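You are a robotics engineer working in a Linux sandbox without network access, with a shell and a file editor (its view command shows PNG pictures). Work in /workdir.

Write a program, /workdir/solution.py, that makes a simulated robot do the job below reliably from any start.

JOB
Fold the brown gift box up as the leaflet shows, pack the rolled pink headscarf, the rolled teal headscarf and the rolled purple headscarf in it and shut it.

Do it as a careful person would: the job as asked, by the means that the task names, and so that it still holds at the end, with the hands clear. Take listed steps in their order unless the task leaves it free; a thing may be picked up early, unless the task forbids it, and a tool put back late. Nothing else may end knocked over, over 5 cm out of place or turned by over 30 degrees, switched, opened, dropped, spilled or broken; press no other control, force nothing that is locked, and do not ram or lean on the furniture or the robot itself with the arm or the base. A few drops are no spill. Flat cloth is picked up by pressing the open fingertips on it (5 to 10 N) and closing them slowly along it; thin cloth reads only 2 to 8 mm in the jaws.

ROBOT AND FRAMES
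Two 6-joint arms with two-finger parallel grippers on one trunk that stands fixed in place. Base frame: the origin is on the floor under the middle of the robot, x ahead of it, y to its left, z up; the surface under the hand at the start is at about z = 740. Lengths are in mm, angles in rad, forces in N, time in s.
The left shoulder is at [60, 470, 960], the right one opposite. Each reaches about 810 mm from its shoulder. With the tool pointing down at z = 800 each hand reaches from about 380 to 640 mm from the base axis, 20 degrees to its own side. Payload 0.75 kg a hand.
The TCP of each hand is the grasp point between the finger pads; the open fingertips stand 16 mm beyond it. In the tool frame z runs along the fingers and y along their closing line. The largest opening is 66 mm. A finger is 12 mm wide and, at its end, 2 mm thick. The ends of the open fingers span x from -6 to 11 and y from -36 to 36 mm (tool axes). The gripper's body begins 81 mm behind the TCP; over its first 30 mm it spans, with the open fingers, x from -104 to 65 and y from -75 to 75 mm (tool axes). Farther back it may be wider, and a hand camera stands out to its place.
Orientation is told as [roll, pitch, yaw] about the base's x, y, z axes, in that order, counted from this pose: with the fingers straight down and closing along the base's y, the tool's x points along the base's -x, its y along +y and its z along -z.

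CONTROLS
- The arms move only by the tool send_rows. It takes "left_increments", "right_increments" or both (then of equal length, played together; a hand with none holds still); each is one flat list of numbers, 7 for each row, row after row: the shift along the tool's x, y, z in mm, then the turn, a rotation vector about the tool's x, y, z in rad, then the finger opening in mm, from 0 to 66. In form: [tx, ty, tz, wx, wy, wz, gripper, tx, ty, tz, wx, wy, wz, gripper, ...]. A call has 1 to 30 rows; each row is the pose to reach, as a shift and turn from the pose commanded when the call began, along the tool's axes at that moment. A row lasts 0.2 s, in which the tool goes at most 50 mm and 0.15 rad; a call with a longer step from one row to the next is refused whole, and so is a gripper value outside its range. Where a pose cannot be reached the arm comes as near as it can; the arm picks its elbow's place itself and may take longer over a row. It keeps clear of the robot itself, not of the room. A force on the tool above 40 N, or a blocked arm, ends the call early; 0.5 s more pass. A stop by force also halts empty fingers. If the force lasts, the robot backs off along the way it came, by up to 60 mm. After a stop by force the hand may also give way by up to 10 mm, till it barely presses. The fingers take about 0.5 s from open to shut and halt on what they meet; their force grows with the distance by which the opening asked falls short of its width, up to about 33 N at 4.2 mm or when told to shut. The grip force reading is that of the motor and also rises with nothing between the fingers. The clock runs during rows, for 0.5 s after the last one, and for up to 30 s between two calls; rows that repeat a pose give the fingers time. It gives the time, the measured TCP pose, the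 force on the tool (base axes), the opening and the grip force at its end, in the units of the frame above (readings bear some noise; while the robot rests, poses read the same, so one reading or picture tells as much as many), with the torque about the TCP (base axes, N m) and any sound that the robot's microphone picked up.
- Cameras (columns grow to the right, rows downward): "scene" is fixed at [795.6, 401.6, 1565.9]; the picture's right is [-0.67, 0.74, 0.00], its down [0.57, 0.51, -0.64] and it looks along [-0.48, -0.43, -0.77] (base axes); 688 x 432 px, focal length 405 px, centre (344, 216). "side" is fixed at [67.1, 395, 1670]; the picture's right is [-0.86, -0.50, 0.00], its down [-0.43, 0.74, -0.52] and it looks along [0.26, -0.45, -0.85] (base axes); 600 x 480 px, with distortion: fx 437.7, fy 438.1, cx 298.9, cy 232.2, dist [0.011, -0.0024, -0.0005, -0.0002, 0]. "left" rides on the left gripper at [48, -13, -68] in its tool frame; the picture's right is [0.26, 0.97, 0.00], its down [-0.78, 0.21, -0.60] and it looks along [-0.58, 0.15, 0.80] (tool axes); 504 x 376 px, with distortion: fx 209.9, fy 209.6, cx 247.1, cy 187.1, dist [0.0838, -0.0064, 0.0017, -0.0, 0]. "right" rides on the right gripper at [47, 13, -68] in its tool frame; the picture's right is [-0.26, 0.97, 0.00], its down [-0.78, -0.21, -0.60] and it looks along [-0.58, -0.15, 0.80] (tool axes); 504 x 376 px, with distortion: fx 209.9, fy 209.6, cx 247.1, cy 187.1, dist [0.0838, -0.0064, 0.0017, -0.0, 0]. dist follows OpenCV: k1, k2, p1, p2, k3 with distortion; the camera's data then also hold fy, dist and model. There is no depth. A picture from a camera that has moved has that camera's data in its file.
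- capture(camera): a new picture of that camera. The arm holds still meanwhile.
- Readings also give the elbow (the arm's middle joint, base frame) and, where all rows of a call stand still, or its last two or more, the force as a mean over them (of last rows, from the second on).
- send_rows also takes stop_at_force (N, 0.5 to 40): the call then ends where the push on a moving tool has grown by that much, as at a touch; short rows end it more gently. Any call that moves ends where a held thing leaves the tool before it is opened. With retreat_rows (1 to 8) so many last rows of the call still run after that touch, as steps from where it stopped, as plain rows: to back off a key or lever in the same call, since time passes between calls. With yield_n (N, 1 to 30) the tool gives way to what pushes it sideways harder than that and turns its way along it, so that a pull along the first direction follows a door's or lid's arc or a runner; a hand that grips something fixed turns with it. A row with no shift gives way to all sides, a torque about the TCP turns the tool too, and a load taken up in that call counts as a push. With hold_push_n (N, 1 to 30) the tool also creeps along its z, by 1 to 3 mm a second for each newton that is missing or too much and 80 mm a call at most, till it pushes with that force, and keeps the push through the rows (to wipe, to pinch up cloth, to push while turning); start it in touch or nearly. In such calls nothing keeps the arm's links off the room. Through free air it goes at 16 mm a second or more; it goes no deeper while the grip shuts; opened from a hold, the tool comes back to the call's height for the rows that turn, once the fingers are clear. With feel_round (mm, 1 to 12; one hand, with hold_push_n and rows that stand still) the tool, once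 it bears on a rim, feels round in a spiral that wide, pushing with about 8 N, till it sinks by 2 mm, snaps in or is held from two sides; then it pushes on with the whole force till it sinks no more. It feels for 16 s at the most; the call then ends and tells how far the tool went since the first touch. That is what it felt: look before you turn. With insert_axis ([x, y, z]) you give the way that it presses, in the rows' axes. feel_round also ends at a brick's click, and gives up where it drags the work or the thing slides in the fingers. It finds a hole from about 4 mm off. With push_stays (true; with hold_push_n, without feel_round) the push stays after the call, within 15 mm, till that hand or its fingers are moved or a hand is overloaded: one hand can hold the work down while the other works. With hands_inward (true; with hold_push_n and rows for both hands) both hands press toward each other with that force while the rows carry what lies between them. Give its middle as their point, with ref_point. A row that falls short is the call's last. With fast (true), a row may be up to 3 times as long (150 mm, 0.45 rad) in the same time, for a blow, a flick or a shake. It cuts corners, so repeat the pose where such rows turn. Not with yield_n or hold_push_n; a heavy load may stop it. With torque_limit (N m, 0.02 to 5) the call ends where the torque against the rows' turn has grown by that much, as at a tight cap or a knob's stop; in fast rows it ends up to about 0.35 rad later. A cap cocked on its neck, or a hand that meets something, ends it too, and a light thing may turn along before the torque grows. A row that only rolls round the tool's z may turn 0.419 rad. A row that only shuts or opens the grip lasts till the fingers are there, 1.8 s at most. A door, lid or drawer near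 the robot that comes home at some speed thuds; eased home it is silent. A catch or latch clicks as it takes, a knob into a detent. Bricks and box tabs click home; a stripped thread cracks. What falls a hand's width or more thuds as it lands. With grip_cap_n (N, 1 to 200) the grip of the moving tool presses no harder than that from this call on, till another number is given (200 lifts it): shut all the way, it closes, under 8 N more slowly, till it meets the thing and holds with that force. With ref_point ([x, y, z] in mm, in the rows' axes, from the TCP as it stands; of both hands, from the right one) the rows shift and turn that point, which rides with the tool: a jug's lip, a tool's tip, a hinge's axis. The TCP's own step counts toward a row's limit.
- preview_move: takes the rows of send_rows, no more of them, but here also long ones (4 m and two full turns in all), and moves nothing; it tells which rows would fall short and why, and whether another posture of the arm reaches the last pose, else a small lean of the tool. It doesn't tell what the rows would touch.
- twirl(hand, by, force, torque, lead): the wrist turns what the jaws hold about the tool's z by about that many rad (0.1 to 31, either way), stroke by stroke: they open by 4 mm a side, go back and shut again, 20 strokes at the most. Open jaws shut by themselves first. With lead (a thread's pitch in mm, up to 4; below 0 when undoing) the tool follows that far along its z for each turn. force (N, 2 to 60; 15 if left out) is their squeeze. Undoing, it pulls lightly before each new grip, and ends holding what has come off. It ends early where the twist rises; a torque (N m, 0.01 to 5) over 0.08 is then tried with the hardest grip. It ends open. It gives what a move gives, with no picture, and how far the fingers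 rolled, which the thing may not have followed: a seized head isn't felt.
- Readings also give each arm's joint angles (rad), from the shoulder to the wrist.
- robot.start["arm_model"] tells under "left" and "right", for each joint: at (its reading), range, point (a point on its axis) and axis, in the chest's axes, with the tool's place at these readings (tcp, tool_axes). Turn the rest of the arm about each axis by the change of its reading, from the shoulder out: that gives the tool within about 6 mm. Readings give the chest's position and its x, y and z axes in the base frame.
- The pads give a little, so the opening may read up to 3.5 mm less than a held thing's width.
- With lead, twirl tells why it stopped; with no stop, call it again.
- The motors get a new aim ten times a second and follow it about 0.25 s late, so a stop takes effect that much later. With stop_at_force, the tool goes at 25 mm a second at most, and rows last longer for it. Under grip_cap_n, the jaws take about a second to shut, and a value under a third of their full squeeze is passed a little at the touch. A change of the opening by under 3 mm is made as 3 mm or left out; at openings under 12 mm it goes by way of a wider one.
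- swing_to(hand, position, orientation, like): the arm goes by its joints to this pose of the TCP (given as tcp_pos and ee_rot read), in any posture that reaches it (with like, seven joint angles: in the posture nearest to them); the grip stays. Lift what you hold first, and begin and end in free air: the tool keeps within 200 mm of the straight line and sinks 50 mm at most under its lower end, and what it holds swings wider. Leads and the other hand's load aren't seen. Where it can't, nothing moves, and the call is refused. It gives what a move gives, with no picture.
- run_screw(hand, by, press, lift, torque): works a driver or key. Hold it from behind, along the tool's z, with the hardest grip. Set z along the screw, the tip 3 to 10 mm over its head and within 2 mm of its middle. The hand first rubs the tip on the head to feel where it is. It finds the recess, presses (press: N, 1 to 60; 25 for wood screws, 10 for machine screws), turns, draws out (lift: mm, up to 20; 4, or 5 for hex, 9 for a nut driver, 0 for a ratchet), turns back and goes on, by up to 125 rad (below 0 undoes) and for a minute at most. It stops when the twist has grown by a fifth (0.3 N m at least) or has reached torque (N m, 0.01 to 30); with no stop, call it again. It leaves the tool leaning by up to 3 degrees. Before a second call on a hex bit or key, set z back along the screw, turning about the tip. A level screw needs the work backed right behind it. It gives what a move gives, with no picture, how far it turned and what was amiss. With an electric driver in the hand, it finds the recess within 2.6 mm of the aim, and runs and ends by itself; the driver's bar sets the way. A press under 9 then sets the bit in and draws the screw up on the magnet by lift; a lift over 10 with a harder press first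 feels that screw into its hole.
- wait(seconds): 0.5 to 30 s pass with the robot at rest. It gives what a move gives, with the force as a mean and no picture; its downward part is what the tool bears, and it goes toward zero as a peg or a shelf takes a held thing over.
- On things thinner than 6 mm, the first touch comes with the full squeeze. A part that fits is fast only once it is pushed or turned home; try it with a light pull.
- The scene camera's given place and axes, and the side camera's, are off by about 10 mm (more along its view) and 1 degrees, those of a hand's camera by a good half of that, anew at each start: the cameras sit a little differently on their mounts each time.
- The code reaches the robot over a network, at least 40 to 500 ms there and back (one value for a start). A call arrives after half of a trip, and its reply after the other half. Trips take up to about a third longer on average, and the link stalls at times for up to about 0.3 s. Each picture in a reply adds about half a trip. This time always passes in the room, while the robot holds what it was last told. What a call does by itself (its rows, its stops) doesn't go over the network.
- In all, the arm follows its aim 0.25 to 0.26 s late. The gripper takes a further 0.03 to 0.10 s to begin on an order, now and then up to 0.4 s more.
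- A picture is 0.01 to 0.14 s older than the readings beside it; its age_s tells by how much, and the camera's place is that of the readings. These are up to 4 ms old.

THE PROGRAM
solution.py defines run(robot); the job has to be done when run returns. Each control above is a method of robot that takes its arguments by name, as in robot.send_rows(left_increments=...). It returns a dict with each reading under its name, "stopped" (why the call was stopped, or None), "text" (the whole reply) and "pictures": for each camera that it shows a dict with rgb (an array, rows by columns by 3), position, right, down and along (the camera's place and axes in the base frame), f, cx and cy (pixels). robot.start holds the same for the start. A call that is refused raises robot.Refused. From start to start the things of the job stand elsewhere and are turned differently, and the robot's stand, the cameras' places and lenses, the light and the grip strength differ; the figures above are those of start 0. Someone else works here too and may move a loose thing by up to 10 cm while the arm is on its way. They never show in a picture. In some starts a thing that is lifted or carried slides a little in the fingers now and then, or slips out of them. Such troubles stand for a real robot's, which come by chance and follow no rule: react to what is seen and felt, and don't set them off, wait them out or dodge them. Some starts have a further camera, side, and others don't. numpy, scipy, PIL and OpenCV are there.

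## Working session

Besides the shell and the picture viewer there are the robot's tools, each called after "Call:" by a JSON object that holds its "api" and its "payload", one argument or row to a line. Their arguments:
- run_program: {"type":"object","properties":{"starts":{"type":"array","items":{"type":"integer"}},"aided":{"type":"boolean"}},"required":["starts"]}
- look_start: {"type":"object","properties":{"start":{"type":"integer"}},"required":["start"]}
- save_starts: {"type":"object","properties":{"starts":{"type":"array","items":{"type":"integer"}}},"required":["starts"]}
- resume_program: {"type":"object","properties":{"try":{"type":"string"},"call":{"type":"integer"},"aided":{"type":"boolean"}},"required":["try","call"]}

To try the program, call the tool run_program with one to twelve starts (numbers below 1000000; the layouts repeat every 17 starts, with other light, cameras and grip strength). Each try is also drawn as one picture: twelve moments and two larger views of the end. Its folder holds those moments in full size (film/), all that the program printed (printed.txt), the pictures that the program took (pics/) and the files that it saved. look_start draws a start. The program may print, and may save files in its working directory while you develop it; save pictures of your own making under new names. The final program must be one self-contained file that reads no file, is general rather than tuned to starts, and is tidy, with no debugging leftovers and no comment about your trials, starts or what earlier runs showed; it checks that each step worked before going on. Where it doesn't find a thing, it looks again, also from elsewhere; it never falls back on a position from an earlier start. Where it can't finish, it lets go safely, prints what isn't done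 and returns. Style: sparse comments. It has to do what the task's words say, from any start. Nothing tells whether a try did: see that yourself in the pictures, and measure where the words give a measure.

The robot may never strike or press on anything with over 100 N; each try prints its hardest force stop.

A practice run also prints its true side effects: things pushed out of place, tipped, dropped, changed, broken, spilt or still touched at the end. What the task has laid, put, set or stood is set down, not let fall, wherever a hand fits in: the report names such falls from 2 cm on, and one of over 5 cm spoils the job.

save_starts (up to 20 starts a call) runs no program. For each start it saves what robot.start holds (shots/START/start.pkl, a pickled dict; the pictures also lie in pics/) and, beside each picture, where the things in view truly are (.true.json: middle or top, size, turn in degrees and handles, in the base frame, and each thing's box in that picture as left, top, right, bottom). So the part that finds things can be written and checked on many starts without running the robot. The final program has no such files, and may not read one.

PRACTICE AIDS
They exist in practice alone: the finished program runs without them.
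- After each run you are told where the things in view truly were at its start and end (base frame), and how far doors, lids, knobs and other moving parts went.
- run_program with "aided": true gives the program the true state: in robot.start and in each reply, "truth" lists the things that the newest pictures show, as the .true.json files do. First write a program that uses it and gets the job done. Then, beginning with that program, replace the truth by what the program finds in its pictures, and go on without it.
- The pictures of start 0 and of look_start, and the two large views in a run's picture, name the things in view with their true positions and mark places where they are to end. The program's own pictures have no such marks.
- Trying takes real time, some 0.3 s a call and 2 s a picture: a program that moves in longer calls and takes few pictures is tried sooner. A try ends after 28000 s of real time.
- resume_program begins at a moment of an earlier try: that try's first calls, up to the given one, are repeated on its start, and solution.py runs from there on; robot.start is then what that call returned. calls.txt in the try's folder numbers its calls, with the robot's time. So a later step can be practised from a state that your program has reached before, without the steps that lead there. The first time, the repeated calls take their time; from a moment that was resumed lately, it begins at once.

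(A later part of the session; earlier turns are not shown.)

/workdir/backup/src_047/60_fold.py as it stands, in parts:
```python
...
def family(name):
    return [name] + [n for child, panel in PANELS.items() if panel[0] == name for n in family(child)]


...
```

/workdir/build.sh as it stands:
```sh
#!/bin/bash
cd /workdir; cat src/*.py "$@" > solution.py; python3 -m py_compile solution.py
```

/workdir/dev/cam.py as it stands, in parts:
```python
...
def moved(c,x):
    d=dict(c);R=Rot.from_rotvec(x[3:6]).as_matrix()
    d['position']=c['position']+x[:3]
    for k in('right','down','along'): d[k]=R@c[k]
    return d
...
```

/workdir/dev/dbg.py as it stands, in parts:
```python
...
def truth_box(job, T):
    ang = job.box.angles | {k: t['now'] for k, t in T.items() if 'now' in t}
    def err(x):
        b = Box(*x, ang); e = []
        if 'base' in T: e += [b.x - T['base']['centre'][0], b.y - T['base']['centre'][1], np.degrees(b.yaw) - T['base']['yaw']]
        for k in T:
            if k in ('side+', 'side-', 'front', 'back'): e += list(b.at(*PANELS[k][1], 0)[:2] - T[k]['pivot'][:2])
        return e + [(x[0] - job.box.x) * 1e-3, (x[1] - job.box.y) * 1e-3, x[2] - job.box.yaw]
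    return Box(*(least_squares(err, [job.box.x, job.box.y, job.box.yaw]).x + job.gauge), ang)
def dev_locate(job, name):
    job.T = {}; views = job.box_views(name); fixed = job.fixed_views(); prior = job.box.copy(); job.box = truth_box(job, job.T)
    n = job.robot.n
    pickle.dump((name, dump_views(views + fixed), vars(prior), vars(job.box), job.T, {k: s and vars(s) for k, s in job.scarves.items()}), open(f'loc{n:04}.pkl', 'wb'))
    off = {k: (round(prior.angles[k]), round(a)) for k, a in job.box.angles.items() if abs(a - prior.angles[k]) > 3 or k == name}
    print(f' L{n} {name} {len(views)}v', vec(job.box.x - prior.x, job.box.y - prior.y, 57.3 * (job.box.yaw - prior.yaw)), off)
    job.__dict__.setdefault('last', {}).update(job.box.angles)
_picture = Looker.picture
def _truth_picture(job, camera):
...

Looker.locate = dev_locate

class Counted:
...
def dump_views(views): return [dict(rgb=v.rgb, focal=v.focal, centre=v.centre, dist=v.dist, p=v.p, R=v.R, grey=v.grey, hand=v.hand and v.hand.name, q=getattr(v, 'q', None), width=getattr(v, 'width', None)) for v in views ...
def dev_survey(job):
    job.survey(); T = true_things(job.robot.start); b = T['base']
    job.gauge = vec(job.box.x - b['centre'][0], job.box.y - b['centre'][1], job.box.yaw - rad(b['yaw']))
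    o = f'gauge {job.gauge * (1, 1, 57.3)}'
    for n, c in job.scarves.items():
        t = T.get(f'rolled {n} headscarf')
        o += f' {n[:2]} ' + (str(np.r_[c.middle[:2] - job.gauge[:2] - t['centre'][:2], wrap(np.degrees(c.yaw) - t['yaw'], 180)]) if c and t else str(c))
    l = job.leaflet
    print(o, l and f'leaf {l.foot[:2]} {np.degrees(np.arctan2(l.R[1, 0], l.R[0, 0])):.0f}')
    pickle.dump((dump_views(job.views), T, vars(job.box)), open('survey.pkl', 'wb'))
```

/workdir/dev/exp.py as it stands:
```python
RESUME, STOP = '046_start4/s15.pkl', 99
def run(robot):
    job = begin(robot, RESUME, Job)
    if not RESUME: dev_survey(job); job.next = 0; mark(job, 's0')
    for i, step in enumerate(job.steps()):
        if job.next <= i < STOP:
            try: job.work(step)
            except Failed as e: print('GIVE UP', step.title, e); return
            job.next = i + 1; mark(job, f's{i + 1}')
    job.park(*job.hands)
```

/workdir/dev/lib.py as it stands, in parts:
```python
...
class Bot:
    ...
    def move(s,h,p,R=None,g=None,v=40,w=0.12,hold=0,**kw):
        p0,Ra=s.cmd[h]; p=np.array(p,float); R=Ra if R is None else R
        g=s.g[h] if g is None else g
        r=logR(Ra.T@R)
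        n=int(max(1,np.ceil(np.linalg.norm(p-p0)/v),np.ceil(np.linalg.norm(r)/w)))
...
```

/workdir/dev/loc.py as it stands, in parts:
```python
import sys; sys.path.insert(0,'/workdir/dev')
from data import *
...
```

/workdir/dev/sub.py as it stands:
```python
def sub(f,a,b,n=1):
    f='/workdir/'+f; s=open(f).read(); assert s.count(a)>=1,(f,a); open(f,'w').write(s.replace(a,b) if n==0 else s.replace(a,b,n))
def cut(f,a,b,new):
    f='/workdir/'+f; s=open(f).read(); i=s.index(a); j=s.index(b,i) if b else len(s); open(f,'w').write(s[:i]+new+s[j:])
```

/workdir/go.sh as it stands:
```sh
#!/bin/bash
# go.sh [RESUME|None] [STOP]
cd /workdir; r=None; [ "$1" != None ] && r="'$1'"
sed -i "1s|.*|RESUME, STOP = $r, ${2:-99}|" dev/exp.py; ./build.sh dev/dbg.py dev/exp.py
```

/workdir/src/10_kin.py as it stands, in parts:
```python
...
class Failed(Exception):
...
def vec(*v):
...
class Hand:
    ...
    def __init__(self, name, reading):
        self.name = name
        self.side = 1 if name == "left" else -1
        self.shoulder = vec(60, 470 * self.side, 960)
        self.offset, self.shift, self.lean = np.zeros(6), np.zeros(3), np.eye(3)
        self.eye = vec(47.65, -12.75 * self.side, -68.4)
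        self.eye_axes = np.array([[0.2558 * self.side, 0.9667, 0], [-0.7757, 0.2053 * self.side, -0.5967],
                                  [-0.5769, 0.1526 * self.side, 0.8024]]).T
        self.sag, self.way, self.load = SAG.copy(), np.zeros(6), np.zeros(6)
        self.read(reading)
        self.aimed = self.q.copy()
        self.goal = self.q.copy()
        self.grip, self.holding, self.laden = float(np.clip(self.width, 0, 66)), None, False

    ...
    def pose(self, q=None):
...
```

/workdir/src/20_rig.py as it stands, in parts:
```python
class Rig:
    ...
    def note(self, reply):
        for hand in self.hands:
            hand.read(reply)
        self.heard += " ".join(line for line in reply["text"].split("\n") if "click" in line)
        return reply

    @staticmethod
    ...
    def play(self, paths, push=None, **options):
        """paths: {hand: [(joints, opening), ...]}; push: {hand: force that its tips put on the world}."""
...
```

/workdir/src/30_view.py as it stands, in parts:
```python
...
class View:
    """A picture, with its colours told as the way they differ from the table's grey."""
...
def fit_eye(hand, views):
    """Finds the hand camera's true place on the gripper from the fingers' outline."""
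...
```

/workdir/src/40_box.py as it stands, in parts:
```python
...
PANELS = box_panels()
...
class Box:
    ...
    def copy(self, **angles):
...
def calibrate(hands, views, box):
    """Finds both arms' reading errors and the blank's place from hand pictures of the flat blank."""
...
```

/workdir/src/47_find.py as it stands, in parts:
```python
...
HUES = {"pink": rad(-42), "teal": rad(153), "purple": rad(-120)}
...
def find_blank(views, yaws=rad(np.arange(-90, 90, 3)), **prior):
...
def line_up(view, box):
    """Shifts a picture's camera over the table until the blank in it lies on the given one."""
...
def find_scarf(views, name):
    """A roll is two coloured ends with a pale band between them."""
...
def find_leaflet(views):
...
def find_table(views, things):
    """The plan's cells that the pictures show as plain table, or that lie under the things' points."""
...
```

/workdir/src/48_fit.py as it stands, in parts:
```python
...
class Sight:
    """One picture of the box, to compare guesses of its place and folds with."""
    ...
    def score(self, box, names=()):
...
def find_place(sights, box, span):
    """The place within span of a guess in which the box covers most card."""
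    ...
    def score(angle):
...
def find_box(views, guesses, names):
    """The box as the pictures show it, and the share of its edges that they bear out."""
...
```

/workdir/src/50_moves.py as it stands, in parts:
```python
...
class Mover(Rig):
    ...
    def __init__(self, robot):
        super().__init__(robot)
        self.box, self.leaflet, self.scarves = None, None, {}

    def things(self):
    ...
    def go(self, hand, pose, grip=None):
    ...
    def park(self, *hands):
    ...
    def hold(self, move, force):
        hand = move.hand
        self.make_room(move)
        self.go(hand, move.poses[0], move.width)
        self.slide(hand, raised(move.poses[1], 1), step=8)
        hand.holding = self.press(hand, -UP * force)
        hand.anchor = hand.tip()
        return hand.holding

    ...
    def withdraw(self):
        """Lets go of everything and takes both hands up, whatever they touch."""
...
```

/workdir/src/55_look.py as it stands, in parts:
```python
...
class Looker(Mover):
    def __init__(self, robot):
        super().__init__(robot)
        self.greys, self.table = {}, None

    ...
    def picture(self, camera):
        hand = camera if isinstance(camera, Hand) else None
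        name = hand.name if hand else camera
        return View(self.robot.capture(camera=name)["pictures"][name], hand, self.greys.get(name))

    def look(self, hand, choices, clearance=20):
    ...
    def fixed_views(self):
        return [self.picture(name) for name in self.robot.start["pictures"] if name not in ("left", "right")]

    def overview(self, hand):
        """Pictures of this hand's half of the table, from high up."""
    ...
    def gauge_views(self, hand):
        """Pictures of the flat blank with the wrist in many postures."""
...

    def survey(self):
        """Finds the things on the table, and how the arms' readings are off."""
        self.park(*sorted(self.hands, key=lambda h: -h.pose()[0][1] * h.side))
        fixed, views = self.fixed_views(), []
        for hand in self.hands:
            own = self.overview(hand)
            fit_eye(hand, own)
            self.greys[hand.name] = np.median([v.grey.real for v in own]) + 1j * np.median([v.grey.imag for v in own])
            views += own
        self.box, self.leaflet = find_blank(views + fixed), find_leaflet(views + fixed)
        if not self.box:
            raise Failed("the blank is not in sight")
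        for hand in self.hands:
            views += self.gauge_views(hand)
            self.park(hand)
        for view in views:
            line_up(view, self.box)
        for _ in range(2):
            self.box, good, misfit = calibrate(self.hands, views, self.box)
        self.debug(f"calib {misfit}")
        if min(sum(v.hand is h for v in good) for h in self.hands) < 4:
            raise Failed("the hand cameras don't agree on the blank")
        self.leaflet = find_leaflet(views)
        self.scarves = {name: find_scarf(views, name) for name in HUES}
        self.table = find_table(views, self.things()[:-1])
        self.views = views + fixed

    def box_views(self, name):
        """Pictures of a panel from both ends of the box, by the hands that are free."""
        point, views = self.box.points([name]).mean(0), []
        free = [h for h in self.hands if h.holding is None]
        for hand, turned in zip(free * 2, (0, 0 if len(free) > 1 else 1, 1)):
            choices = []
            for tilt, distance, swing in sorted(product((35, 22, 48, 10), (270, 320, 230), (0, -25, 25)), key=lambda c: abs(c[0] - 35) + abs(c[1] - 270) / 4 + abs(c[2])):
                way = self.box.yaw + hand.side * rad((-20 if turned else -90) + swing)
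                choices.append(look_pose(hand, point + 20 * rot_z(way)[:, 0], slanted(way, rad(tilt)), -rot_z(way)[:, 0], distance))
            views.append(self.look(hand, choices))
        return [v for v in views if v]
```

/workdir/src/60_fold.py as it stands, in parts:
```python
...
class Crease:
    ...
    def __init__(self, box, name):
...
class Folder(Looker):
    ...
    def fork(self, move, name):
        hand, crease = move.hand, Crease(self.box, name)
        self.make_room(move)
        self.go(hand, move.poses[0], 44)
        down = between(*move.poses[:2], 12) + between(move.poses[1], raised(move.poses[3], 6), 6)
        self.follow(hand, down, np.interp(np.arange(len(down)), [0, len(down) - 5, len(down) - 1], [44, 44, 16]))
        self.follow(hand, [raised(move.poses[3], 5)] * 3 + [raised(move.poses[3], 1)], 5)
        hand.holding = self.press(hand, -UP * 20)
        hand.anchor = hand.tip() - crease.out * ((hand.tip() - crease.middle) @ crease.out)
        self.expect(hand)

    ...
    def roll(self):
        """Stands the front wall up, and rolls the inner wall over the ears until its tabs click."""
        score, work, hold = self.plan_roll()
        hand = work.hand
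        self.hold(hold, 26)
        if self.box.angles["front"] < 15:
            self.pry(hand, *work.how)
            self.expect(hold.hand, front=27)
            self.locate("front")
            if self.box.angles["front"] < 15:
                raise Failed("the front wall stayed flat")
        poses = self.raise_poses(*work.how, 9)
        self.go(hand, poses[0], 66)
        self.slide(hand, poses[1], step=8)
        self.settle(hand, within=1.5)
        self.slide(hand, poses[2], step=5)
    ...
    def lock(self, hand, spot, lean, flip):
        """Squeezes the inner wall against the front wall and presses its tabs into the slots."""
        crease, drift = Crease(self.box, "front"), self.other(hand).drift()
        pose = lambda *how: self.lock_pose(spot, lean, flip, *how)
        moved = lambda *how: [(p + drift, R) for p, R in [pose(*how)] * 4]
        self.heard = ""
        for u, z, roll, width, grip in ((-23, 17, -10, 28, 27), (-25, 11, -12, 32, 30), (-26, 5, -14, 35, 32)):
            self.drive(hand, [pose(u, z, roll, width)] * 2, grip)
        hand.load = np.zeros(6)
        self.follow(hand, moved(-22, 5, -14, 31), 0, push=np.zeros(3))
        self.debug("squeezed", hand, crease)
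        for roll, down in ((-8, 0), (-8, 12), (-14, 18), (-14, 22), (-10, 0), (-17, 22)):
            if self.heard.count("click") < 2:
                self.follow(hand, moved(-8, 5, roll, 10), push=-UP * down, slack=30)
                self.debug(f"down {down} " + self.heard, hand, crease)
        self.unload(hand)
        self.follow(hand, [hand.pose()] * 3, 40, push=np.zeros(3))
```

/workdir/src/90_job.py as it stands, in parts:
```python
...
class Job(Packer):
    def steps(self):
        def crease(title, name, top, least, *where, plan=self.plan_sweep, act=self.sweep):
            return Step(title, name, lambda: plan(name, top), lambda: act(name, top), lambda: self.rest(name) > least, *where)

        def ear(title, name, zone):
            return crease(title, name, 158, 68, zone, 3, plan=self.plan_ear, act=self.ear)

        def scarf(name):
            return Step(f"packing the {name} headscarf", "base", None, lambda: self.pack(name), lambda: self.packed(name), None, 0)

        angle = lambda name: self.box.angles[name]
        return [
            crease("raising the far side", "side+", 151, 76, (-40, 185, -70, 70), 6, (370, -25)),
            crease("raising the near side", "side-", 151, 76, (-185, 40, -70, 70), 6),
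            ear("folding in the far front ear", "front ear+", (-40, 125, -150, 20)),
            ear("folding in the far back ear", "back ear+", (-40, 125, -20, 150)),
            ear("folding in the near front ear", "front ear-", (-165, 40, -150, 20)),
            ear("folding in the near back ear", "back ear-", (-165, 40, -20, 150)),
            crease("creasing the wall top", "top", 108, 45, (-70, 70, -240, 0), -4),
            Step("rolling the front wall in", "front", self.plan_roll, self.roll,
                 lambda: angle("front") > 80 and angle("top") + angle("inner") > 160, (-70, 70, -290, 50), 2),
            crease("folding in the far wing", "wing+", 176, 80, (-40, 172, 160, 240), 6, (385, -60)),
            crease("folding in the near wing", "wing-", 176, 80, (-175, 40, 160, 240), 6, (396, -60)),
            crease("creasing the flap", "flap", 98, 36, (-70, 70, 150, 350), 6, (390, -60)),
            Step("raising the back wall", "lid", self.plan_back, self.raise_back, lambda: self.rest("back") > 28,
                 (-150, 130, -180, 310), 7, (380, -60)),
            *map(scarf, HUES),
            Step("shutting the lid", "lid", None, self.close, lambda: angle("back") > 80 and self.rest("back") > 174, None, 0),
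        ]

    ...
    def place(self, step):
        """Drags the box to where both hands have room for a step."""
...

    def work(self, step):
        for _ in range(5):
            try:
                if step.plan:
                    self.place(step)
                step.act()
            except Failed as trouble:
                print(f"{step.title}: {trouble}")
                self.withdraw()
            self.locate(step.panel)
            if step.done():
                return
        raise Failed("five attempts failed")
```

```bash
cd /workdir; cat > /tmp/e.py <<'EOF'
import sys; sys.path.insert(0,'/workdir/dev')
from sub import *
f='src/55_look.py'
sub(f,"self.greys, self.table = {}, None","self.greys, self.stands, self.table, self.seen, self.clicks = {}, {}, None, {}, 0")
sub(f,'''        return View(self.robot.capture(camera=name)["pictures"][name], hand, self.greys.get(name))
''','''        view = View(self.robot.capture(camera=name)["pictures"][name], hand, self.greys.get(name))
        view.p, view.R = self.stands.get(name, (view.p, view.R))
        return view
''')
sub(f,'''        return [self.picture(name) for name in self.robot.start["pictures"] if name not in ("left", "right")]
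''','''        return [self.picture(name) for name in self.fixed]
''')
sub(f,'''        super().__init__(robot)
''','''        super().__init__(robot)
        self.fixed = [name for name in robot.start["pictures"] if name not in ("left", "right")]
''')
cut(f,'    def survey(self):','    def box_views','''    def survey(self):
        """Finds the things on the table, and how the arms' readings are off."""
        self.park(*sorted(self.hands, key=lambda h: -h.pose()[0][1] * h.side))
        fixed, views = self.fixed_views(), []
        for hand in self.hands:
            own = self.overview(hand)
            if not hand.mount:
                fit_eye(hand, own)
            self.greys[hand.name] = np.median([v.grey.real for v in own]) + 1j * np.median([v.grey.imag for v in own])
            views += own
        self.box, self.leaflet = find_blank(views + fixed), find_leaflet(views + fixed)
        if not self.box:
            raise Failed("the blank is not in sight")
        for hand in self.hands:
            views += self.gauge_views(hand)
            self.park(hand)
        for view in views:
            line_up(view, self.box)
        for _ in range(2):
            self.box, good, misfit = calibrate(self.hands, views, self.box)
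        self.debug(f"calib {misfit}")
        if min(sum(v.hand is h for v in good) for h in self.hands) < 5 or len(good) < 0.8 * len(misfit):
            raise Failed("the hand cameras don't agree on the blank")
        for name, view in zip(self.fixed, self.fixed_views()):
            line_up(view, self.box)
            self.stands[name] = view.p, view.R
        self.leaflet = find_leaflet(views)
        self.scarves = {name: find_scarf(views, name) for name in HUES}
        self.table = find_table(views, self.things()[:-1])
        self.views = views + fixed

''')
open('/workdir/'+f,'a').write('''
    def loose(self, name):
        """The creases that work on a panel may have changed, as far as pictures can show them."""
        if name in ("top", "front"):
            return ["front"] if self.clicks > 1 else family(name) + ["front ear+", "front ear-"]
        return [] if name == "base" else family("back" if name == "lid" else name)

    def locate(self, name):
        """Finds the box anew; where it isn't about as expected, both hands stand off and search for it."""
        names, guesses = self.loose(name), [self.box, self.box.copy(**self.seen)]
        for attempt in range(3):
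            views = self.box_views(name)
            box, share = find_box(views, guesses, names)
            if share < 0.55:
                box, share = find_box(views, [box] + guesses[:attempt], names)
            self.located(name, views, box, share)
            if share > 0.5 - 0.05 * attempt:
                self.box, self.seen = box, box.angles
                return self.spot_scarves(views)
            if any(hand.holding is not None for hand in self.hands):
                raise Failed("the box isn't as it should be")
            self.park(*self.hands)
            sights = [Sight(v) for v in self.fixed_views() + self.overview(self.left) + self.overview(self.right)]
            self.box = max((find_place(sights, guess, 64) for guess in guesses), key=lambda b: sum(s.score(b) for s in sights))
            guesses = [self.box, self.box.copy(**self.seen)]
            if attempt:
                names = [n for n in list(PANELS)[1:] if self.clicks < 2 or n not in ("top", "inner") and "front ear" not in n]
        raise Failed("the box is not in sight")

    def located(self, name, views, box, share):
        pass

    def spot_scarves(self, views):
        for name, known in self.scarves.items():
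            seen = find_scarf(views, name)
            if seen and (not known or np.linalg.norm(seen.middle - known.middle) > 20):
                self.scarves[name] = seen

    def confirm(self, hand):
        """Makes sure, just before a hand touches the box, that it hasn't been moved."""
        self.play({hand: [(hand.goal, hand.grip)]})
        sight = Sight(self.picture(hand))
        box = find_place([sight], self.box, 32)
        gain = (sight.score(box) - sight.score(self.box)) / np.abs(sight.votes).sum()
        self.confirmed(sight.view, box, gain)
        if gain > 0.12:
            raise Failed("the box has moved")

    def confirmed(self, view, box, gain):
        pass
''')
sub('src/10_kin.py',"        self.sag, self.way","        self.mount = None\n        self.sag, self.way")
sub('src/50_moves.py',"""        self.go(hand, move.poses[0], move.width)
""","""        self.go(hand, move.poses[0], move.width)
        self.confirm(hand)
""")
sub('src/60_fold.py',"""        self.go(hand, move.poses[0], 44)
""","""        self.go(hand, move.poses[0], 44)
        self.confirm(hand)
""")
sub('src/20_rig.py','''        self.heard += " ".join(line for line in reply["text"].split("\\n") if "click" in line)
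''','''        self.heard += " ".join(line for line in reply["text"].split("\\n") if "click" in line)
''')
EOF
python3 /tmp/e.py; grep -h "click" runs/046_start4/printed.txt | head; grep -n -i "click\|sound" runs/046_start4/*.txt | head
```

```text
  702 down 18 heard: click, click tips [-9.1 11.   4.3 14.3] w13.4/0 g26 F[-2.5 -6.6 22.6] d[0.1 1.7] H[-0.5  0.3 18.3] [387.0, -23.0] 1.0  {'inner': 100.0, 'top': 80.5}
runs/046_start4/printed.txt:41:  702 down 18 heard: click, click tips [-9.1 11.   4.3 14.3] w13.4/0 g26 F[-2.5 -6.6 22.6] d[0.1 1.7] H[-0.5  0.3 18.3] [387.0, -23.0] 1.0  {'inner': 100.0, 'top': 80.5}
```

```bash
cd /workdir; cat > /tmp/e.py <<'EOF'
import sys; sys.path.insert(0,'/workdir/dev')
from sub import *
sub('src/20_rig.py','''        self.heard += " ".join(line for line in reply["text"].split("\\n") if "click" in line)
''','''        self.clicks += sum(line.count("click") for line in reply["text"].split("\\n") if line.startswith("heard"))
''')
sub('src/20_rig.py','self.heard = ""','self.clicks = 0')
sub('src/55_look.py',"self.greys, self.stands, self.table, self.seen, self.clicks = {}, {}, None, {}, 0","self.greys, self.stands, self.table, self.seen = {}, {}, None, {}")
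f='src/60_fold.py'
sub(f,'''        self.heard = ""
''','')
sub(f,'''if self.heard.count("click") < 2:''','''if self.clicks < 2:''')
sub(f,'''f"down {down} " + self.heard''','''f"down {down} {self.clicks}"''')
sub(f,'''        self.hold(hold, 26)
''','''        self.hold(hold, 26)
        if self.box.angles["front"] < 80:
            self.clicks = 0
''')
f='src/90_job.py'
sub(f,'''lambda: angle("front") > 80 and angle("top") + angle("inner") > 160,''','''lambda: angle("front") > 80 and self.clicks > 1,''')
cut(f,'    def work(self, step):',None,'''    def attempt(self, title, act):
        try:
            act()
            return True
        except (Failed, self.robot.Refused) as trouble:
            print(f"{title}: {trouble}")
            self.withdraw()
            return False

    def insist(self, title, act):
        if not any(self.attempt(title, act) for _ in range(3)):
            raise Failed(f"{title} failed")

    def work(self, step):
        for _ in range(7):
            self.attempt(step.title, lambda: (step.plan and self.place(step), step.act()))
            self.insist("looking at the box", lambda: self.locate(step.panel))
            if step.done():
                return
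        raise Failed(f"{step.title} failed")


def run(robot):
    job = Job(robot)
    steps = job.steps()
    try:
        job.insist("looking at the table", job.survey)
        while steps:
            job.work(steps[0])
            del steps[0]
        print("The box is folded, packed and shut.")
    except Failed as trouble:
        print(f"Stopped, as {trouble}. Not done: {', '.join(step.title for step in steps)}.")
    job.withdraw()
    for hand in job.hands:
        job.attempt("taking the hands away", lambda: job.park(hand))
''')
f='dev/dbg.py'
cut(f,'def dev_locate(job, name):','_picture = Looker.picture','''def dev_located(job, name, views, got, share):
    n = job.robot.n; prior = job.box; s = ''
    if job.T:
        box = truth_box(job, job.T); job.true = box.angles
        s = f' err {vec(got.x - box.x, got.y - box.y, 57.3 * (got.yaw - box.yaw))} ' + str({k: (round(got.angles[k]), round(a)) for k, a in box.angles.items() if abs(a - got.angles[k]) > 5} or '')
        job.__dict__.setdefault('last', {}).update(box.angles)
    else: box = got
    pickle.dump((name, dump_views(views), vars(prior), vars(box), job.T, {k: s and vars(s) for k, s in job.scarves.items()}), open(f'loc{n:04}.pkl', 'wb'))
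    off = {k: round(a) for k, a in got.angles.items() if abs(a - job.seen.get(k, 0)) > 4 or k == name != 'base'}
    print(f' L{n} {name} {len(views)}v {share:.2f}', vec(got.x - prior.x, got.y - prior.y, 57.3 * (got.yaw - prior.yaw)), off, s)
def dev_confirmed(job, view, box, gain):
    if gain > .02: print(f'  confirm {job.robot.n} {gain:.2f}', vec(box.x - job.box.x, box.y - job.box.y, 57.3 * (box.yaw - job.box.yaw)))
    pickle.dump((dump_views([view]), vars(job.box)), open(f'con{job.robot.n:04}.pkl', 'wb'))
_box_views = Looker.box_views
def _fresh_views(job, name): job.T = {}; return _box_views(job, name)
Looker.box_views, Looker.located, Looker.confirmed = _fresh_views, dev_located, dev_confirmed
''')
sub(f,"Looker.locate = dev_locate\n","")
sub(f,"ang = job.box.angles | {k","ang = job.box.angles | getattr(job, 'true', {}) | {k")
sub(f,"job.survey(); T =","job.insist('survey', job.survey); T =")
EOF
python3 /tmp/e.py; cat dev/dry.py | head -60
```

```text
import sys; sys.path.insert(0,'/workdir/dev')
from data import *
import solution as S, multiprocessing as mp, traceback, io, contextlib
LEAF={0:(646,44,-12),1:(647,-26,-15),2:(707,15,18),3:(743,-24,-2),4:(680,14,13),5:(672,120,13),6:(553,94,4),7:(635,90,-19),8:(636,-150,-15),9:(500,-25,5),10:(590,218,-5),11:(535,60,11),12:(496,-16,-3),13:(629,-53,4),14:(536,-121,18),15:(670,-73,-3),16:(681,-60,-9)}
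class Fake:
    class Refused(Exception): pass
    def __init__(s,d): s.start=d; s.r=dict(d,stopped=None,text='',truth=[]); s.n=0
    def __getattr__(s,n):
        def f(**k): s.n+=1; return s.r
        return f
def note(self,reply):
    for h in self.hands: h.q=h.aimed+h.sag-BAND*h.way-h.load; h.width=max(h.grip,40*h.laden); h.force=np.zeros(3)
    return reply
Rig.note=note; Mover.press=lambda s,h,f: f; Mover.debug=lambda *a,**k: None; Rig.realign=lambda s: None
Hand.drift=lambda s: np.zeros(3)
of=Mover.follow
def follow(s,*a,**k):
    try: of(s,*a,**k)
    except Failed: print('[UNREACH',[f.name+str(f.lineno) for f in traceback.extract_stack()[-4:-1]],']',end=' '); raise
Mover.follow=follow
Looker.picture=lambda s,c: s
def locate(s,name):
    n=len(s.box_views(name))
    if n<2: print(f'[{name}: {n} views]',end=' ')
Looker.locate=locate
def one(k):
    d,T,_=shot(k); job=Job(Fake(d)); b=T['brown gift box']; job.box=Box(*b['centre'][:2],rad(b['yaw'])); l=LEAF[k%17]; job.leaflet=Leaflet(l[0],l[1],rad(l[2]))
    job.scarves={n:Scarf(*T[f'rolled {n} headscarf']['centre'][:2],rad(T[f'rolled {n} headscarf']['yaw'])) for n in HUES}
    job.table=(PLAN[...,0]>job.things()[:-1,0].min()-20)&(abs(PLAN[...,1])<600)
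    S.find_scarf=lambda v,n: job.scarves[n] and Scarf(**vars(job.scarves[n]))
    out=io.StringIO(); t=time.time()
    od,oc=job.drag,job.carry
    job.drag=lambda tr,av:(print(f'>{tr[-1].x:.0f},{tr[-1].y:.0f},{tr[-1].yaw*57.3:.0f}',end=' '),od(tr,av))
    def carry(n,tg):
        s,a,b=job.plan_carry(n,tg); print(f'{n[:2]}{a.hand.name[0].upper()}{a.how[:2]}{s:.0f}@{b.how.x:.0f},{b.how.y:.0f}'.replace(' ',''),end=' '); oc(n,tg)
    job.carry=carry
    with contextlib.redirect_stdout(out):
        try:
            job.park(*job.hands)
            for st in job.steps():
                if st.plan:
                    a=st.act; st.act=lambda a=a,st=st:(print(f'{st.plan()[0]:.0f}',end=' '),a())
                job.work(st)
        except Exception as e: print('FAIL',st.title,e, '' if isinstance(e,Failed) else traceback.format_exc()[-700:])
    return f'{k:2}: {out.getvalue()} {job.robot.n}c {time.time()-t:.0f}s'
if __name__=='__main__':
    with mp.Pool() as P:
        for o in P.imap(one,[int(a) for a in sys.argv[1:]] or range(17)): print(o,flush=True)
```

```bash
cd /workdir; sed -i 's/^Looker.locate=locate/Looker.locate=locate; Looker.confirm=lambda s,h: None; _lock=Folder.lock; Folder.lock=lambda s,*a: (_lock(s,*a),setattr(s,"clicks",2))/' dev/dry.py; ./build.sh; python3 dev/dry.py 0 1 | cut -c1-400; ./go.sh None
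```

```text
 0: 15 piL[0,0]10@390,360 >398,-25,0 9 >392,-5,0 5 6 4 4 -4 1 11 >386,-85,0 folding in the near wing: no room for both hands
>386,-85,0 folding in the near wing: no room for both hands
>386,-85,0 folding in the near wing: no room for both hands
>386,-85,0 folding in the near wing: no room for both hands
>386,-85,0 folding in the near wing: no room for both hands
>386,-85,0 folding in the near wing: no room for both hands
>386,-85,0 folding in the near wing: no room for both hands
FAIL folding in the near wing folding in the near wing failed 
 422c 98s
 1: 9 15 >392,-5,0 5 6 4 4 teR[0,0]9@390,-500 -4 1 piL[0,0]10@480,360 11 >386,-85,0 folding in the near wing: no room for both hands
>386,-85,0 folding in the near wing: no room for both hands
>386,-85,0 folding in the near wing: no room for both hands
>386,-85,0 folding in the near wing: no room for both hands
>386,-85,0 folding in the near wing: no room for both hands
>386,-85,0 folding in the near wing: no room for both hands
>386,-85,0 folding in the near wing: no room for both hands
FAIL folding in the near wing folding in the near wing failed 
 418c 95s
```

Call:
{"api": "run_program", "payload": {
  "starts": [0,1],
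  "aided": true
}}

```text
start 0: the program ran to its end; ended at 3425 s after 1724 calls; force stops 0; side effects: none; picture: runs/048_start0/film.png
truly, at the start (base frame, mm): brown gift box middle [334.0, -100.0, 741.0], turned -28.0 degrees; rolled pink headscarf middle [261.0, 216.0, 752.0], turned -75.0 degrees; brown gift box inside top [335.0, -98.0, 743.0], turned -28.0 degrees; rolled teal headscarf middle [259.0, -351.0, 752.0], turned -34.0 degrees; rolled purple headscarf middle [251.0, -489.0, 752.0], turned -32.0 degrees; brown gift box left side middle [228.0, -42.0, 741.0], turned to 0.0 degrees (shut 90.0, open 0.0); brown gift box left back ear middle [274.0, 41.0, 741.0], turned to 0.0 degrees (shut 90.0, open 0.0); brown gift box back wall middle [380.0, -16.0, 741.0], turned to -0.0 degrees (shut 90.0, open 0.0); brown gift box left front ear middle [182.0, -128.0, 741.0], turned to -0.0 degrees (shut 90.0, open 0.0); brown gift box front wall middle [289.0, -184.0, 741.0], turned to -0.0 degrees (shut 90.0, open 0.0); brown gift box wall top middle [276.0, -208.0, 741.0], turned to -0.0 degrees (shut 90.0, open 0.0); brown gift box inner wall middle [263.0, -232.0, 741.0], turned to -0.0 degrees (shut 90.0, open 0.0); brown gift box left lid wing middle [328.0, 119.0, 741.0], turned to 0.0 degrees (shut 90.0, open 0.0); brown gift box lid middle [423.0, 64.0, 741.0], turned to -0.0 degrees (shut 90.0, open 0.0); brown gift box right side middle [441.0, -157.0, 741.0], turned to 0.0 degrees (shut 90.0, open 0.0); brown gift box right back ear middle [486.0, -73.0, 741.0], turned to 0.0 degrees (shut 90.0, open 0.0)
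truly, at the end (base frame, mm): brown gift box middle [394.0, -62.0, 741.0], turned -2.0 degrees; rolled pink headscarf middle [337.0, -52.0, 755.0], turned 174.0 degrees; brown gift box inside top [394.0, -61.0, 743.0], turned -2.0 degrees; rolled teal headscarf middle [447.0, -53.0, 755.0], turned 179.0 degrees; rolled purple headscarf middle [394.0, -59.0, 755.0], turned -3.0 degrees; brown gift box wall top middle [392.0, -131.0, 790.0], turned to 80.7 degrees (shut 90.0, open 0.0); brown gift box front wall middle [391.0, -134.0, 766.0], turned to 89.5 degrees (shut 90.0, open 0.0); brown gift box inner wall middle [392.0, -127.0, 767.0], turned to 98.3 degrees (shut 90.0, open 0.0); brown gift box lid flap middle [397.0, 19.0, 928.0], turned to 4.7 degrees (shut 90.0, open 0.0); brown gift box left lid wing middle [305.0, 18.0, 843.0], turned to 91.0 degrees (shut 90.0, open 0.0); brown gift box lid middle [398.0, 33.0, 843.0], turned to 50.6 degrees (shut 90.0, open 0.0); brown gift box left side middle [297.0, -59.0, 766.0], turned to 89.1 degrees (shut 90.0, open 0.0); brown gift box left back ear middle [327.0, 10.0, 766.0], turned to 85.9 degrees (shut 90.0, open 0.0); brown gift box back wall middle [398.0, 26.0, 759.0], turned to 47.4 degrees (shut 90.0, open 0.0); brown gift box right lid wing middle [489.0, 11.0, 843.0], turned to 90.4 degrees (shut 90.0, open 0.0); brown gift box right side middle [491.0, -66.0, 766.0], turned to 89.1 degrees (shut 90.0, open 0.0)
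truly, parts that move: brown gift box left side turns from 90 (shut) to 0 (open) degrees: 0 at the start, 0 to 148 on the way, 89.1 at the end; brown gift box left back ear turns from 90 (shut) to 0 (open) degrees: 0 at the start, -32 to 153.9 on the way, 85.9 at the end; brown gift box back wall turns from 90 (shut) to 0 (open) degrees: -0 at the start, -0.1 to 90.5 on the way, 47.4 at the end; brown gift box left front ear turns from 90 (shut) to 0 (open) degrees: -0 at the start, -32 to 154.2 on the way, 89.6 at the end; brown gift box front wall turns from 90 (shut) to 0 (open) degrees: -0 at the start, -0.2 to 93 on the way, 89.5 at the end; brown gift box wall top turns from 90 (shut) to 0 (open) degrees: -0 at the start, -0 to 100.8 on the way, 80.7 at the end; brown gift box inner wall turns from 90 (shut) to 0 (open) degrees: -0 at the start, -0 to 111.2 on the way, 98.3 at the end; brown gift box left lid wing turns from 90 (shut) to 0 (open) degrees: 0 at the start, 0 to 172 on the way, 91 at the end
  1.3] {'top': 35, 'back': 86, 'lid': 5, 'flap': 75, 'wing-': 0}  err [-1.1  0.   1.2] {'top': (35, 81), 'inner': (108, 98), 'back': (86, 60), 'lid': (5, 62), 'flap': (75, 4), 'wing+': (96, 90), 'back ear-': (81, 87), 'wing-': (0, 91)}
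 L1498 lid 3v 0.25 [-1.   0.9  0.6] {'front': 83, 'back': 91, 'lid': 1, 'flap': 76, 'back ear+': 90, 'wing+': 103, 'back ear-': 59, 'wing-': 4}  err [-0.1  2.5  0.5] {'front': (83, 90), 'top': (42, 81), 'inner': (105, 98), 'back': (91, 59), 'lid': (1, 62), 'flap': (76, 5), 'wing+': (103, 90), 'back ear-': (59, 87), 'wing-': (4, 91)}
looking at the box: the box is not in sight
 L1533 lid 3v 0.31 [-2.7  0.5  1.1] {'top': 35, 'back': 86, 'lid': 6, 'flap': 52, 'wing-': 0}  err [-1.8  0.1  1. ] {'top': (35, 81), 'inner': (109, 98), 'back': (86, 60), 'lid': (6, 61), 'flap': (52, 5), 'back ear-': (81, 87), 'wing-': (0, 91)}
 L1566 lid 3v 0.29 [-3.8 -1.5  1.5] {'top': 35, 'back': 87, 'lid': 5, 'flap': 51, 'side-': 93, 'wing-': 0}  err [-2.5  0.5  1. ] {'top': (35, 81), 'inner': (106, 98), 'back': (87, 60), 'lid': (5, 62), 'flap': (51, 7), 'back ear-': (81, 87), 'wing-': (0, 91)}
 L1599 lid 3v 0.24 [-2.9 -2.2  1.1] {'top': 36, 'back': 90, 'lid': 1, 'flap': 72, 'back ear+': 58, 'wing+': 100, 'wing-': 0}  err [-1.5 -0.4  1.3] {'top': (36, 81), 'inner': (107, 98), 'back': (90, 60), 'lid': (1, 62), 'flap': (72, 7), 'back ear+': (58, 87), 'wing+': (100, 90), 'back ear-': (81, 87), 'wing-': (0, 91)}
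looking at the box: the box is not in sight
 L1634 lid 3v 0.26 [-0.7 -2.3  1.5] {'top': 34, 'back': 87, 'lid': 4, 'flap': 72, 'wing+': 99, 'side-': 92, 'wing-': 0}  err [-1.2 -0.3  0.8] {'top': (34, 81), 'inner': (107, 98), 'back': (87, 60), 'lid': (4, 62), 'flap': (72, 6), 'wing+': (99, 90), 'back ear-': (82, 87), 'wing-': (0, 91)}
 L1667 lid 3v 0.23 [-0.5 -2.6  2.2] {'top': 36, 'back': 90, 'lid': 1, 'flap': 75, 'wing+': 99, 'wing-': 0}  err [-0.6 -0.1  1. ] {'top': (36, 81), 'inner': (105, 98), 'back': (90, 60), 'lid': (1, 62), 'flap': (75, 7), 'wing+': (99, 90), 'back ear-': (81, 87), 'wing-': (0, 91)}
 L1700 lid 3v 0.29 [-6.5 -1.8  1.4] {'top': 36, 'back': 87, 'lid': 4, 'flap': 52, 'side+': 85, 'back ear+': 93, 'side-': 95, 'back ear-': 55, 'wing-': 108}  err [-4.6  0.8  1. ] {'top': (36, 81), 'inner': (105, 98), 'back': (87, 59), 'lid': (4, 61), 'flap': (52, 6), 'back ear+': (93, 87), 'side-': (95, 89), 'back ear-': (55, 87), 'wing-': (108, 91)}
looking at the box: the box is not in sight
GIVE UP shutting the lid looking at the box failed

start 1: the program ran to its end; ended at 1751 s after 909 calls; force stops 0; side effects: none; picture: runs/048_start1/film.png
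truly, at the start (base frame, mm): brown gift box middle [429.0, -18.0, 741.0], turned 26.0 degrees; rolled pink headscarf middle [577.0, 264.0, 752.0], turned -117.0 degrees; brown gift box inside top [429.0, -17.0, 743.0], turned 26.0 degrees; rolled teal headscarf middle [471.0, -277.0, 752.0], turned -117.0 degrees; rolled purple headscarf middle [470.0, -380.0, 752.0], turned -72.0 degrees; brown gift box left front ear middle [364.0, -158.0, 741.0], turned to -0.0 degrees (shut 90.0, open 0.0); brown gift box back wall middle [388.0, 68.0, 741.0], turned to -0.0 degrees (shut 90.0, open 0.0); brown gift box lid middle [348.0, 149.0, 741.0], turned to -0.0 degrees (shut 90.0, open 0.0); brown gift box left back ear middle [280.0, 15.0, 741.0], turned to 0.0 degrees (shut 90.0, open 0.0); brown gift box left lid wing middle [248.0, 104.0, 741.0], turned to 0.0 degrees (shut 90.0, open 0.0); brown gift box inner wall middle [495.0, -153.0, 741.0], turned to -0.0 degrees (shut 90.0, open 0.0); brown gift box left side middle [321.0, -71.0, 741.0], turned to 0.0 degrees (shut 90.0, open 0.0); brown gift box wall top middle [483.0, -129.0, 741.0], turned to -0.0 degrees (shut 90.0, open 0.0); brown gift box lid flap middle [311.0, 227.0, 741.0], turned to 0.0 degrees (shut 90.0, open 0.0); brown gift box front wall middle [471.0, -104.0, 741.0], turned to -0.0 degrees (shut 90.0, open 0.0); brown gift box right back ear middle [496.0, 120.0, 741.0], turned to 0.0 degrees (shut 90.0, open 0.0)
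truly, at the end (base frame, mm): brown gift box middle [422.0, -19.0, 742.0], turned 5.0 degrees; rolled pink headscarf middle [449.0, 363.0, 752.0], turned -90.0 degrees; brown gift box inside top [421.0, -17.0, 743.0], turned 5.0 degrees; rolled teal headscarf middle [391.0, -495.0, 752.0], turned -89.0 degrees; rolled purple headscarf middle [470.0, -380.0, 752.0], turned -72.0 degrees; brown gift box left lid wing middle [295.0, 160.0, 742.0], turned to 0.0 degrees (shut 90.0, open 0.0); brown gift box left back ear middle [345.0, 46.0, 766.0], turned to 83.3 degrees (shut 90.0, open 0.0); brown gift box lid middle [404.0, 167.0, 741.0], turned to 0.0 degrees (shut 90.0, open 0.0); brown gift box lid flap middle [397.0, 253.0, 742.0], turned to 0.1 degrees (shut 90.0, open 0.0); brown gift box back wall middle [413.0, 77.0, 742.0], turned to -0.0 degrees (shut 90.0, open 0.0); brown gift box left side middle [325.0, -27.0, 766.0], turned to 89.4 degrees (shut 90.0, open 0.0); brown gift box right lid wing middle [495.0, 178.0, 760.0], turned to 91.4 degrees (shut 90.0, open 0.0); brown gift box right back ear middle [485.0, 60.0, 766.0], turned to 80.0 degrees (shut 90.0, open 0.0); brown gift box left front ear middle [361.0, -93.0, 766.0], turned to 89.6 degrees (shut 90.0, open 0.0); brown gift box wall top middle [428.0, -87.0, 790.0], turned to 79.8 degrees (shut 90.0, open 0.0); brown gift box inner wall middle [428.0, -83.0, 767.0], turned to 99.2 degrees (shut 90.0, open 0.0)
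truly, parts that move: brown gift box left front ear turns from 90 (shut) to 0 (open) degrees: -0 at the start, -29.3 to 149.5 on the way, 89.6 at the end; brown gift box back wall turns from 90 (shut) to 0 (open) degrees: -0 at the start, -0 to -0 on the way, -0 at the end; brown gift box lid turns from 90 (shut) to 0 (open) degrees: -0 at the start, -0.1 to -0 on the way, 0 at the end; brown gift box left back ear turns from 90 (shut) to 0 (open) degrees: 0 at the start, -29.3 to 159.6 on the way, 83.3 at the end; brown gift box left lid wing turns from 90 (shut) to 0 (open) degrees: 0 at the start, 0 to 0.2 on the way, 0 at the end; brown gift box inner wall turns from 90 (shut) to 0 (open) degrees: -0 at the start, -0.1 to 111.3 on the way, 99.2 at the end; brown gift box left side turns from 90 (shut) to 0 (open) degrees: 0 at the start, 0 to 147.3 on the way, 89.4 at the end; brown gift box wall top turns from 90 (shut) to 0 (open) degrees: -0 at the start, -0 to 97.6 on the way, 79.8 at the end
0.76 [0.  0.4 0.2] {'wing-': 0}  err [-0.   0.4  0.2] {'front': (95, 90), 'top': (51, 80), 'inner': (12, 99), 'front ear+': (81, 90), 'front ear-': (82, 90)}
  confirm 766 0.10 [ 40.   24.  -11.5]
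  770 sweep wing- right [-18. -28.   1.  66.  20.  40.] 6 w35.7/36 g0 F[-1.6 -0.6 20. ] [416.0, -19.0] 5.0  {}
  TROUBLE 777 ['stops so far: 1', 'stopped in row 7 (right hand): the arm was blocked (hand on something outside); the commanded pose is now the measured one']
folding in the near wing: stopped in row 7 (right hand): the arm was blocked (hand on something outside); the commanded pose is now the measured one
 L798 wing- 3v 0.74 [3.4 0.7 0.5] {'wing-': 1}  err [0.  0.2 0.3] {'front': (95, 90), 'top': (53, 80), 'inner': (10, 99), 'front ear+': (81, 90), 'front ear-': (82, 90)}
  confirm 801 0.17 [-48.  -16.  -14.3]
folding in the near wing: the box has moved
 L817 wing- 3v 0.77 [0.2 0.1 0. ] {'wing-': 1}  err [0.2 0.3 0.3] {'front': (95, 90), 'top': (53, 80), 'inner': (9, 99), 'front ear+': (81, 90), 'front ear-': (82, 90)}
  confirm 820 0.19 [4.  0.  1.4]
folding in the near wing: the box has moved
 L836 wing- 3v 0.74 [-0.   0.3 -0. ] {'wing-': 1}  err [0.2 0.6 0.3] {'top': (54, 80), 'inner': (9, 99), 'front ear+': (81, 90), 'front ear-': (82, 90)}
  confirm 839 0.17 [ 4.  10.   0.7]
folding in the near wing: the box has moved
 L855 wing- 3v 0.78 [-0.3 -0.2 -0. ] {'wing-': 1}  err [-0.1  0.4  0.3] {'front': (95, 90), 'top': (55, 80), 'inner': (7, 99), 'front ear+': (80, 90), 'front ear-': (82, 90), 'back ear-': (76, 83)}
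  confirm 858 0.10 [-16.   16.    5.7]
  861 sweep wing- right [-18. -28.   1.  66.  20.  40.] 7 w35.7/36 g0 F[-1.5 -2.7 22. ] [419.0, -19.0] 5.0  {}
  TROUBLE 869 ['stops so far: 2', 'stopped in row 9 (right hand): the arm was blocked (hand on something outside); the commanded pose is now the measured one']
folding in the near wing: stopped in row 9 (right hand): the arm was blocked (hand on something outside); the commanded pose is now the measured one
 L890 wing- 3v 0.76 [2.4 0.1 0.2] {'wing-': 2}  err [-0.3  0.5  0.4] {'top': (56, 80), 'inner': (7, 99), 'front ear+': (80, 90), 'front ear-': (82, 90), 'back ear-': (75, 83)}
  confirm 893 0.17 [36. 20. 10.]
folding in the near wing: the box has moved
 L909 wing- 3v 0.76 [ 0.3 -0.2  0. ] {'wing-': 1}  err [0.  0.2 0.4] {'top': (58, 80), 'inner': (7, 99), 'front ear+': (80, 90), 'front ear-': (82, 90), 'back ear-': (75, 83)}
GIVE UP folding in the near wing folding in the near wing failed
```

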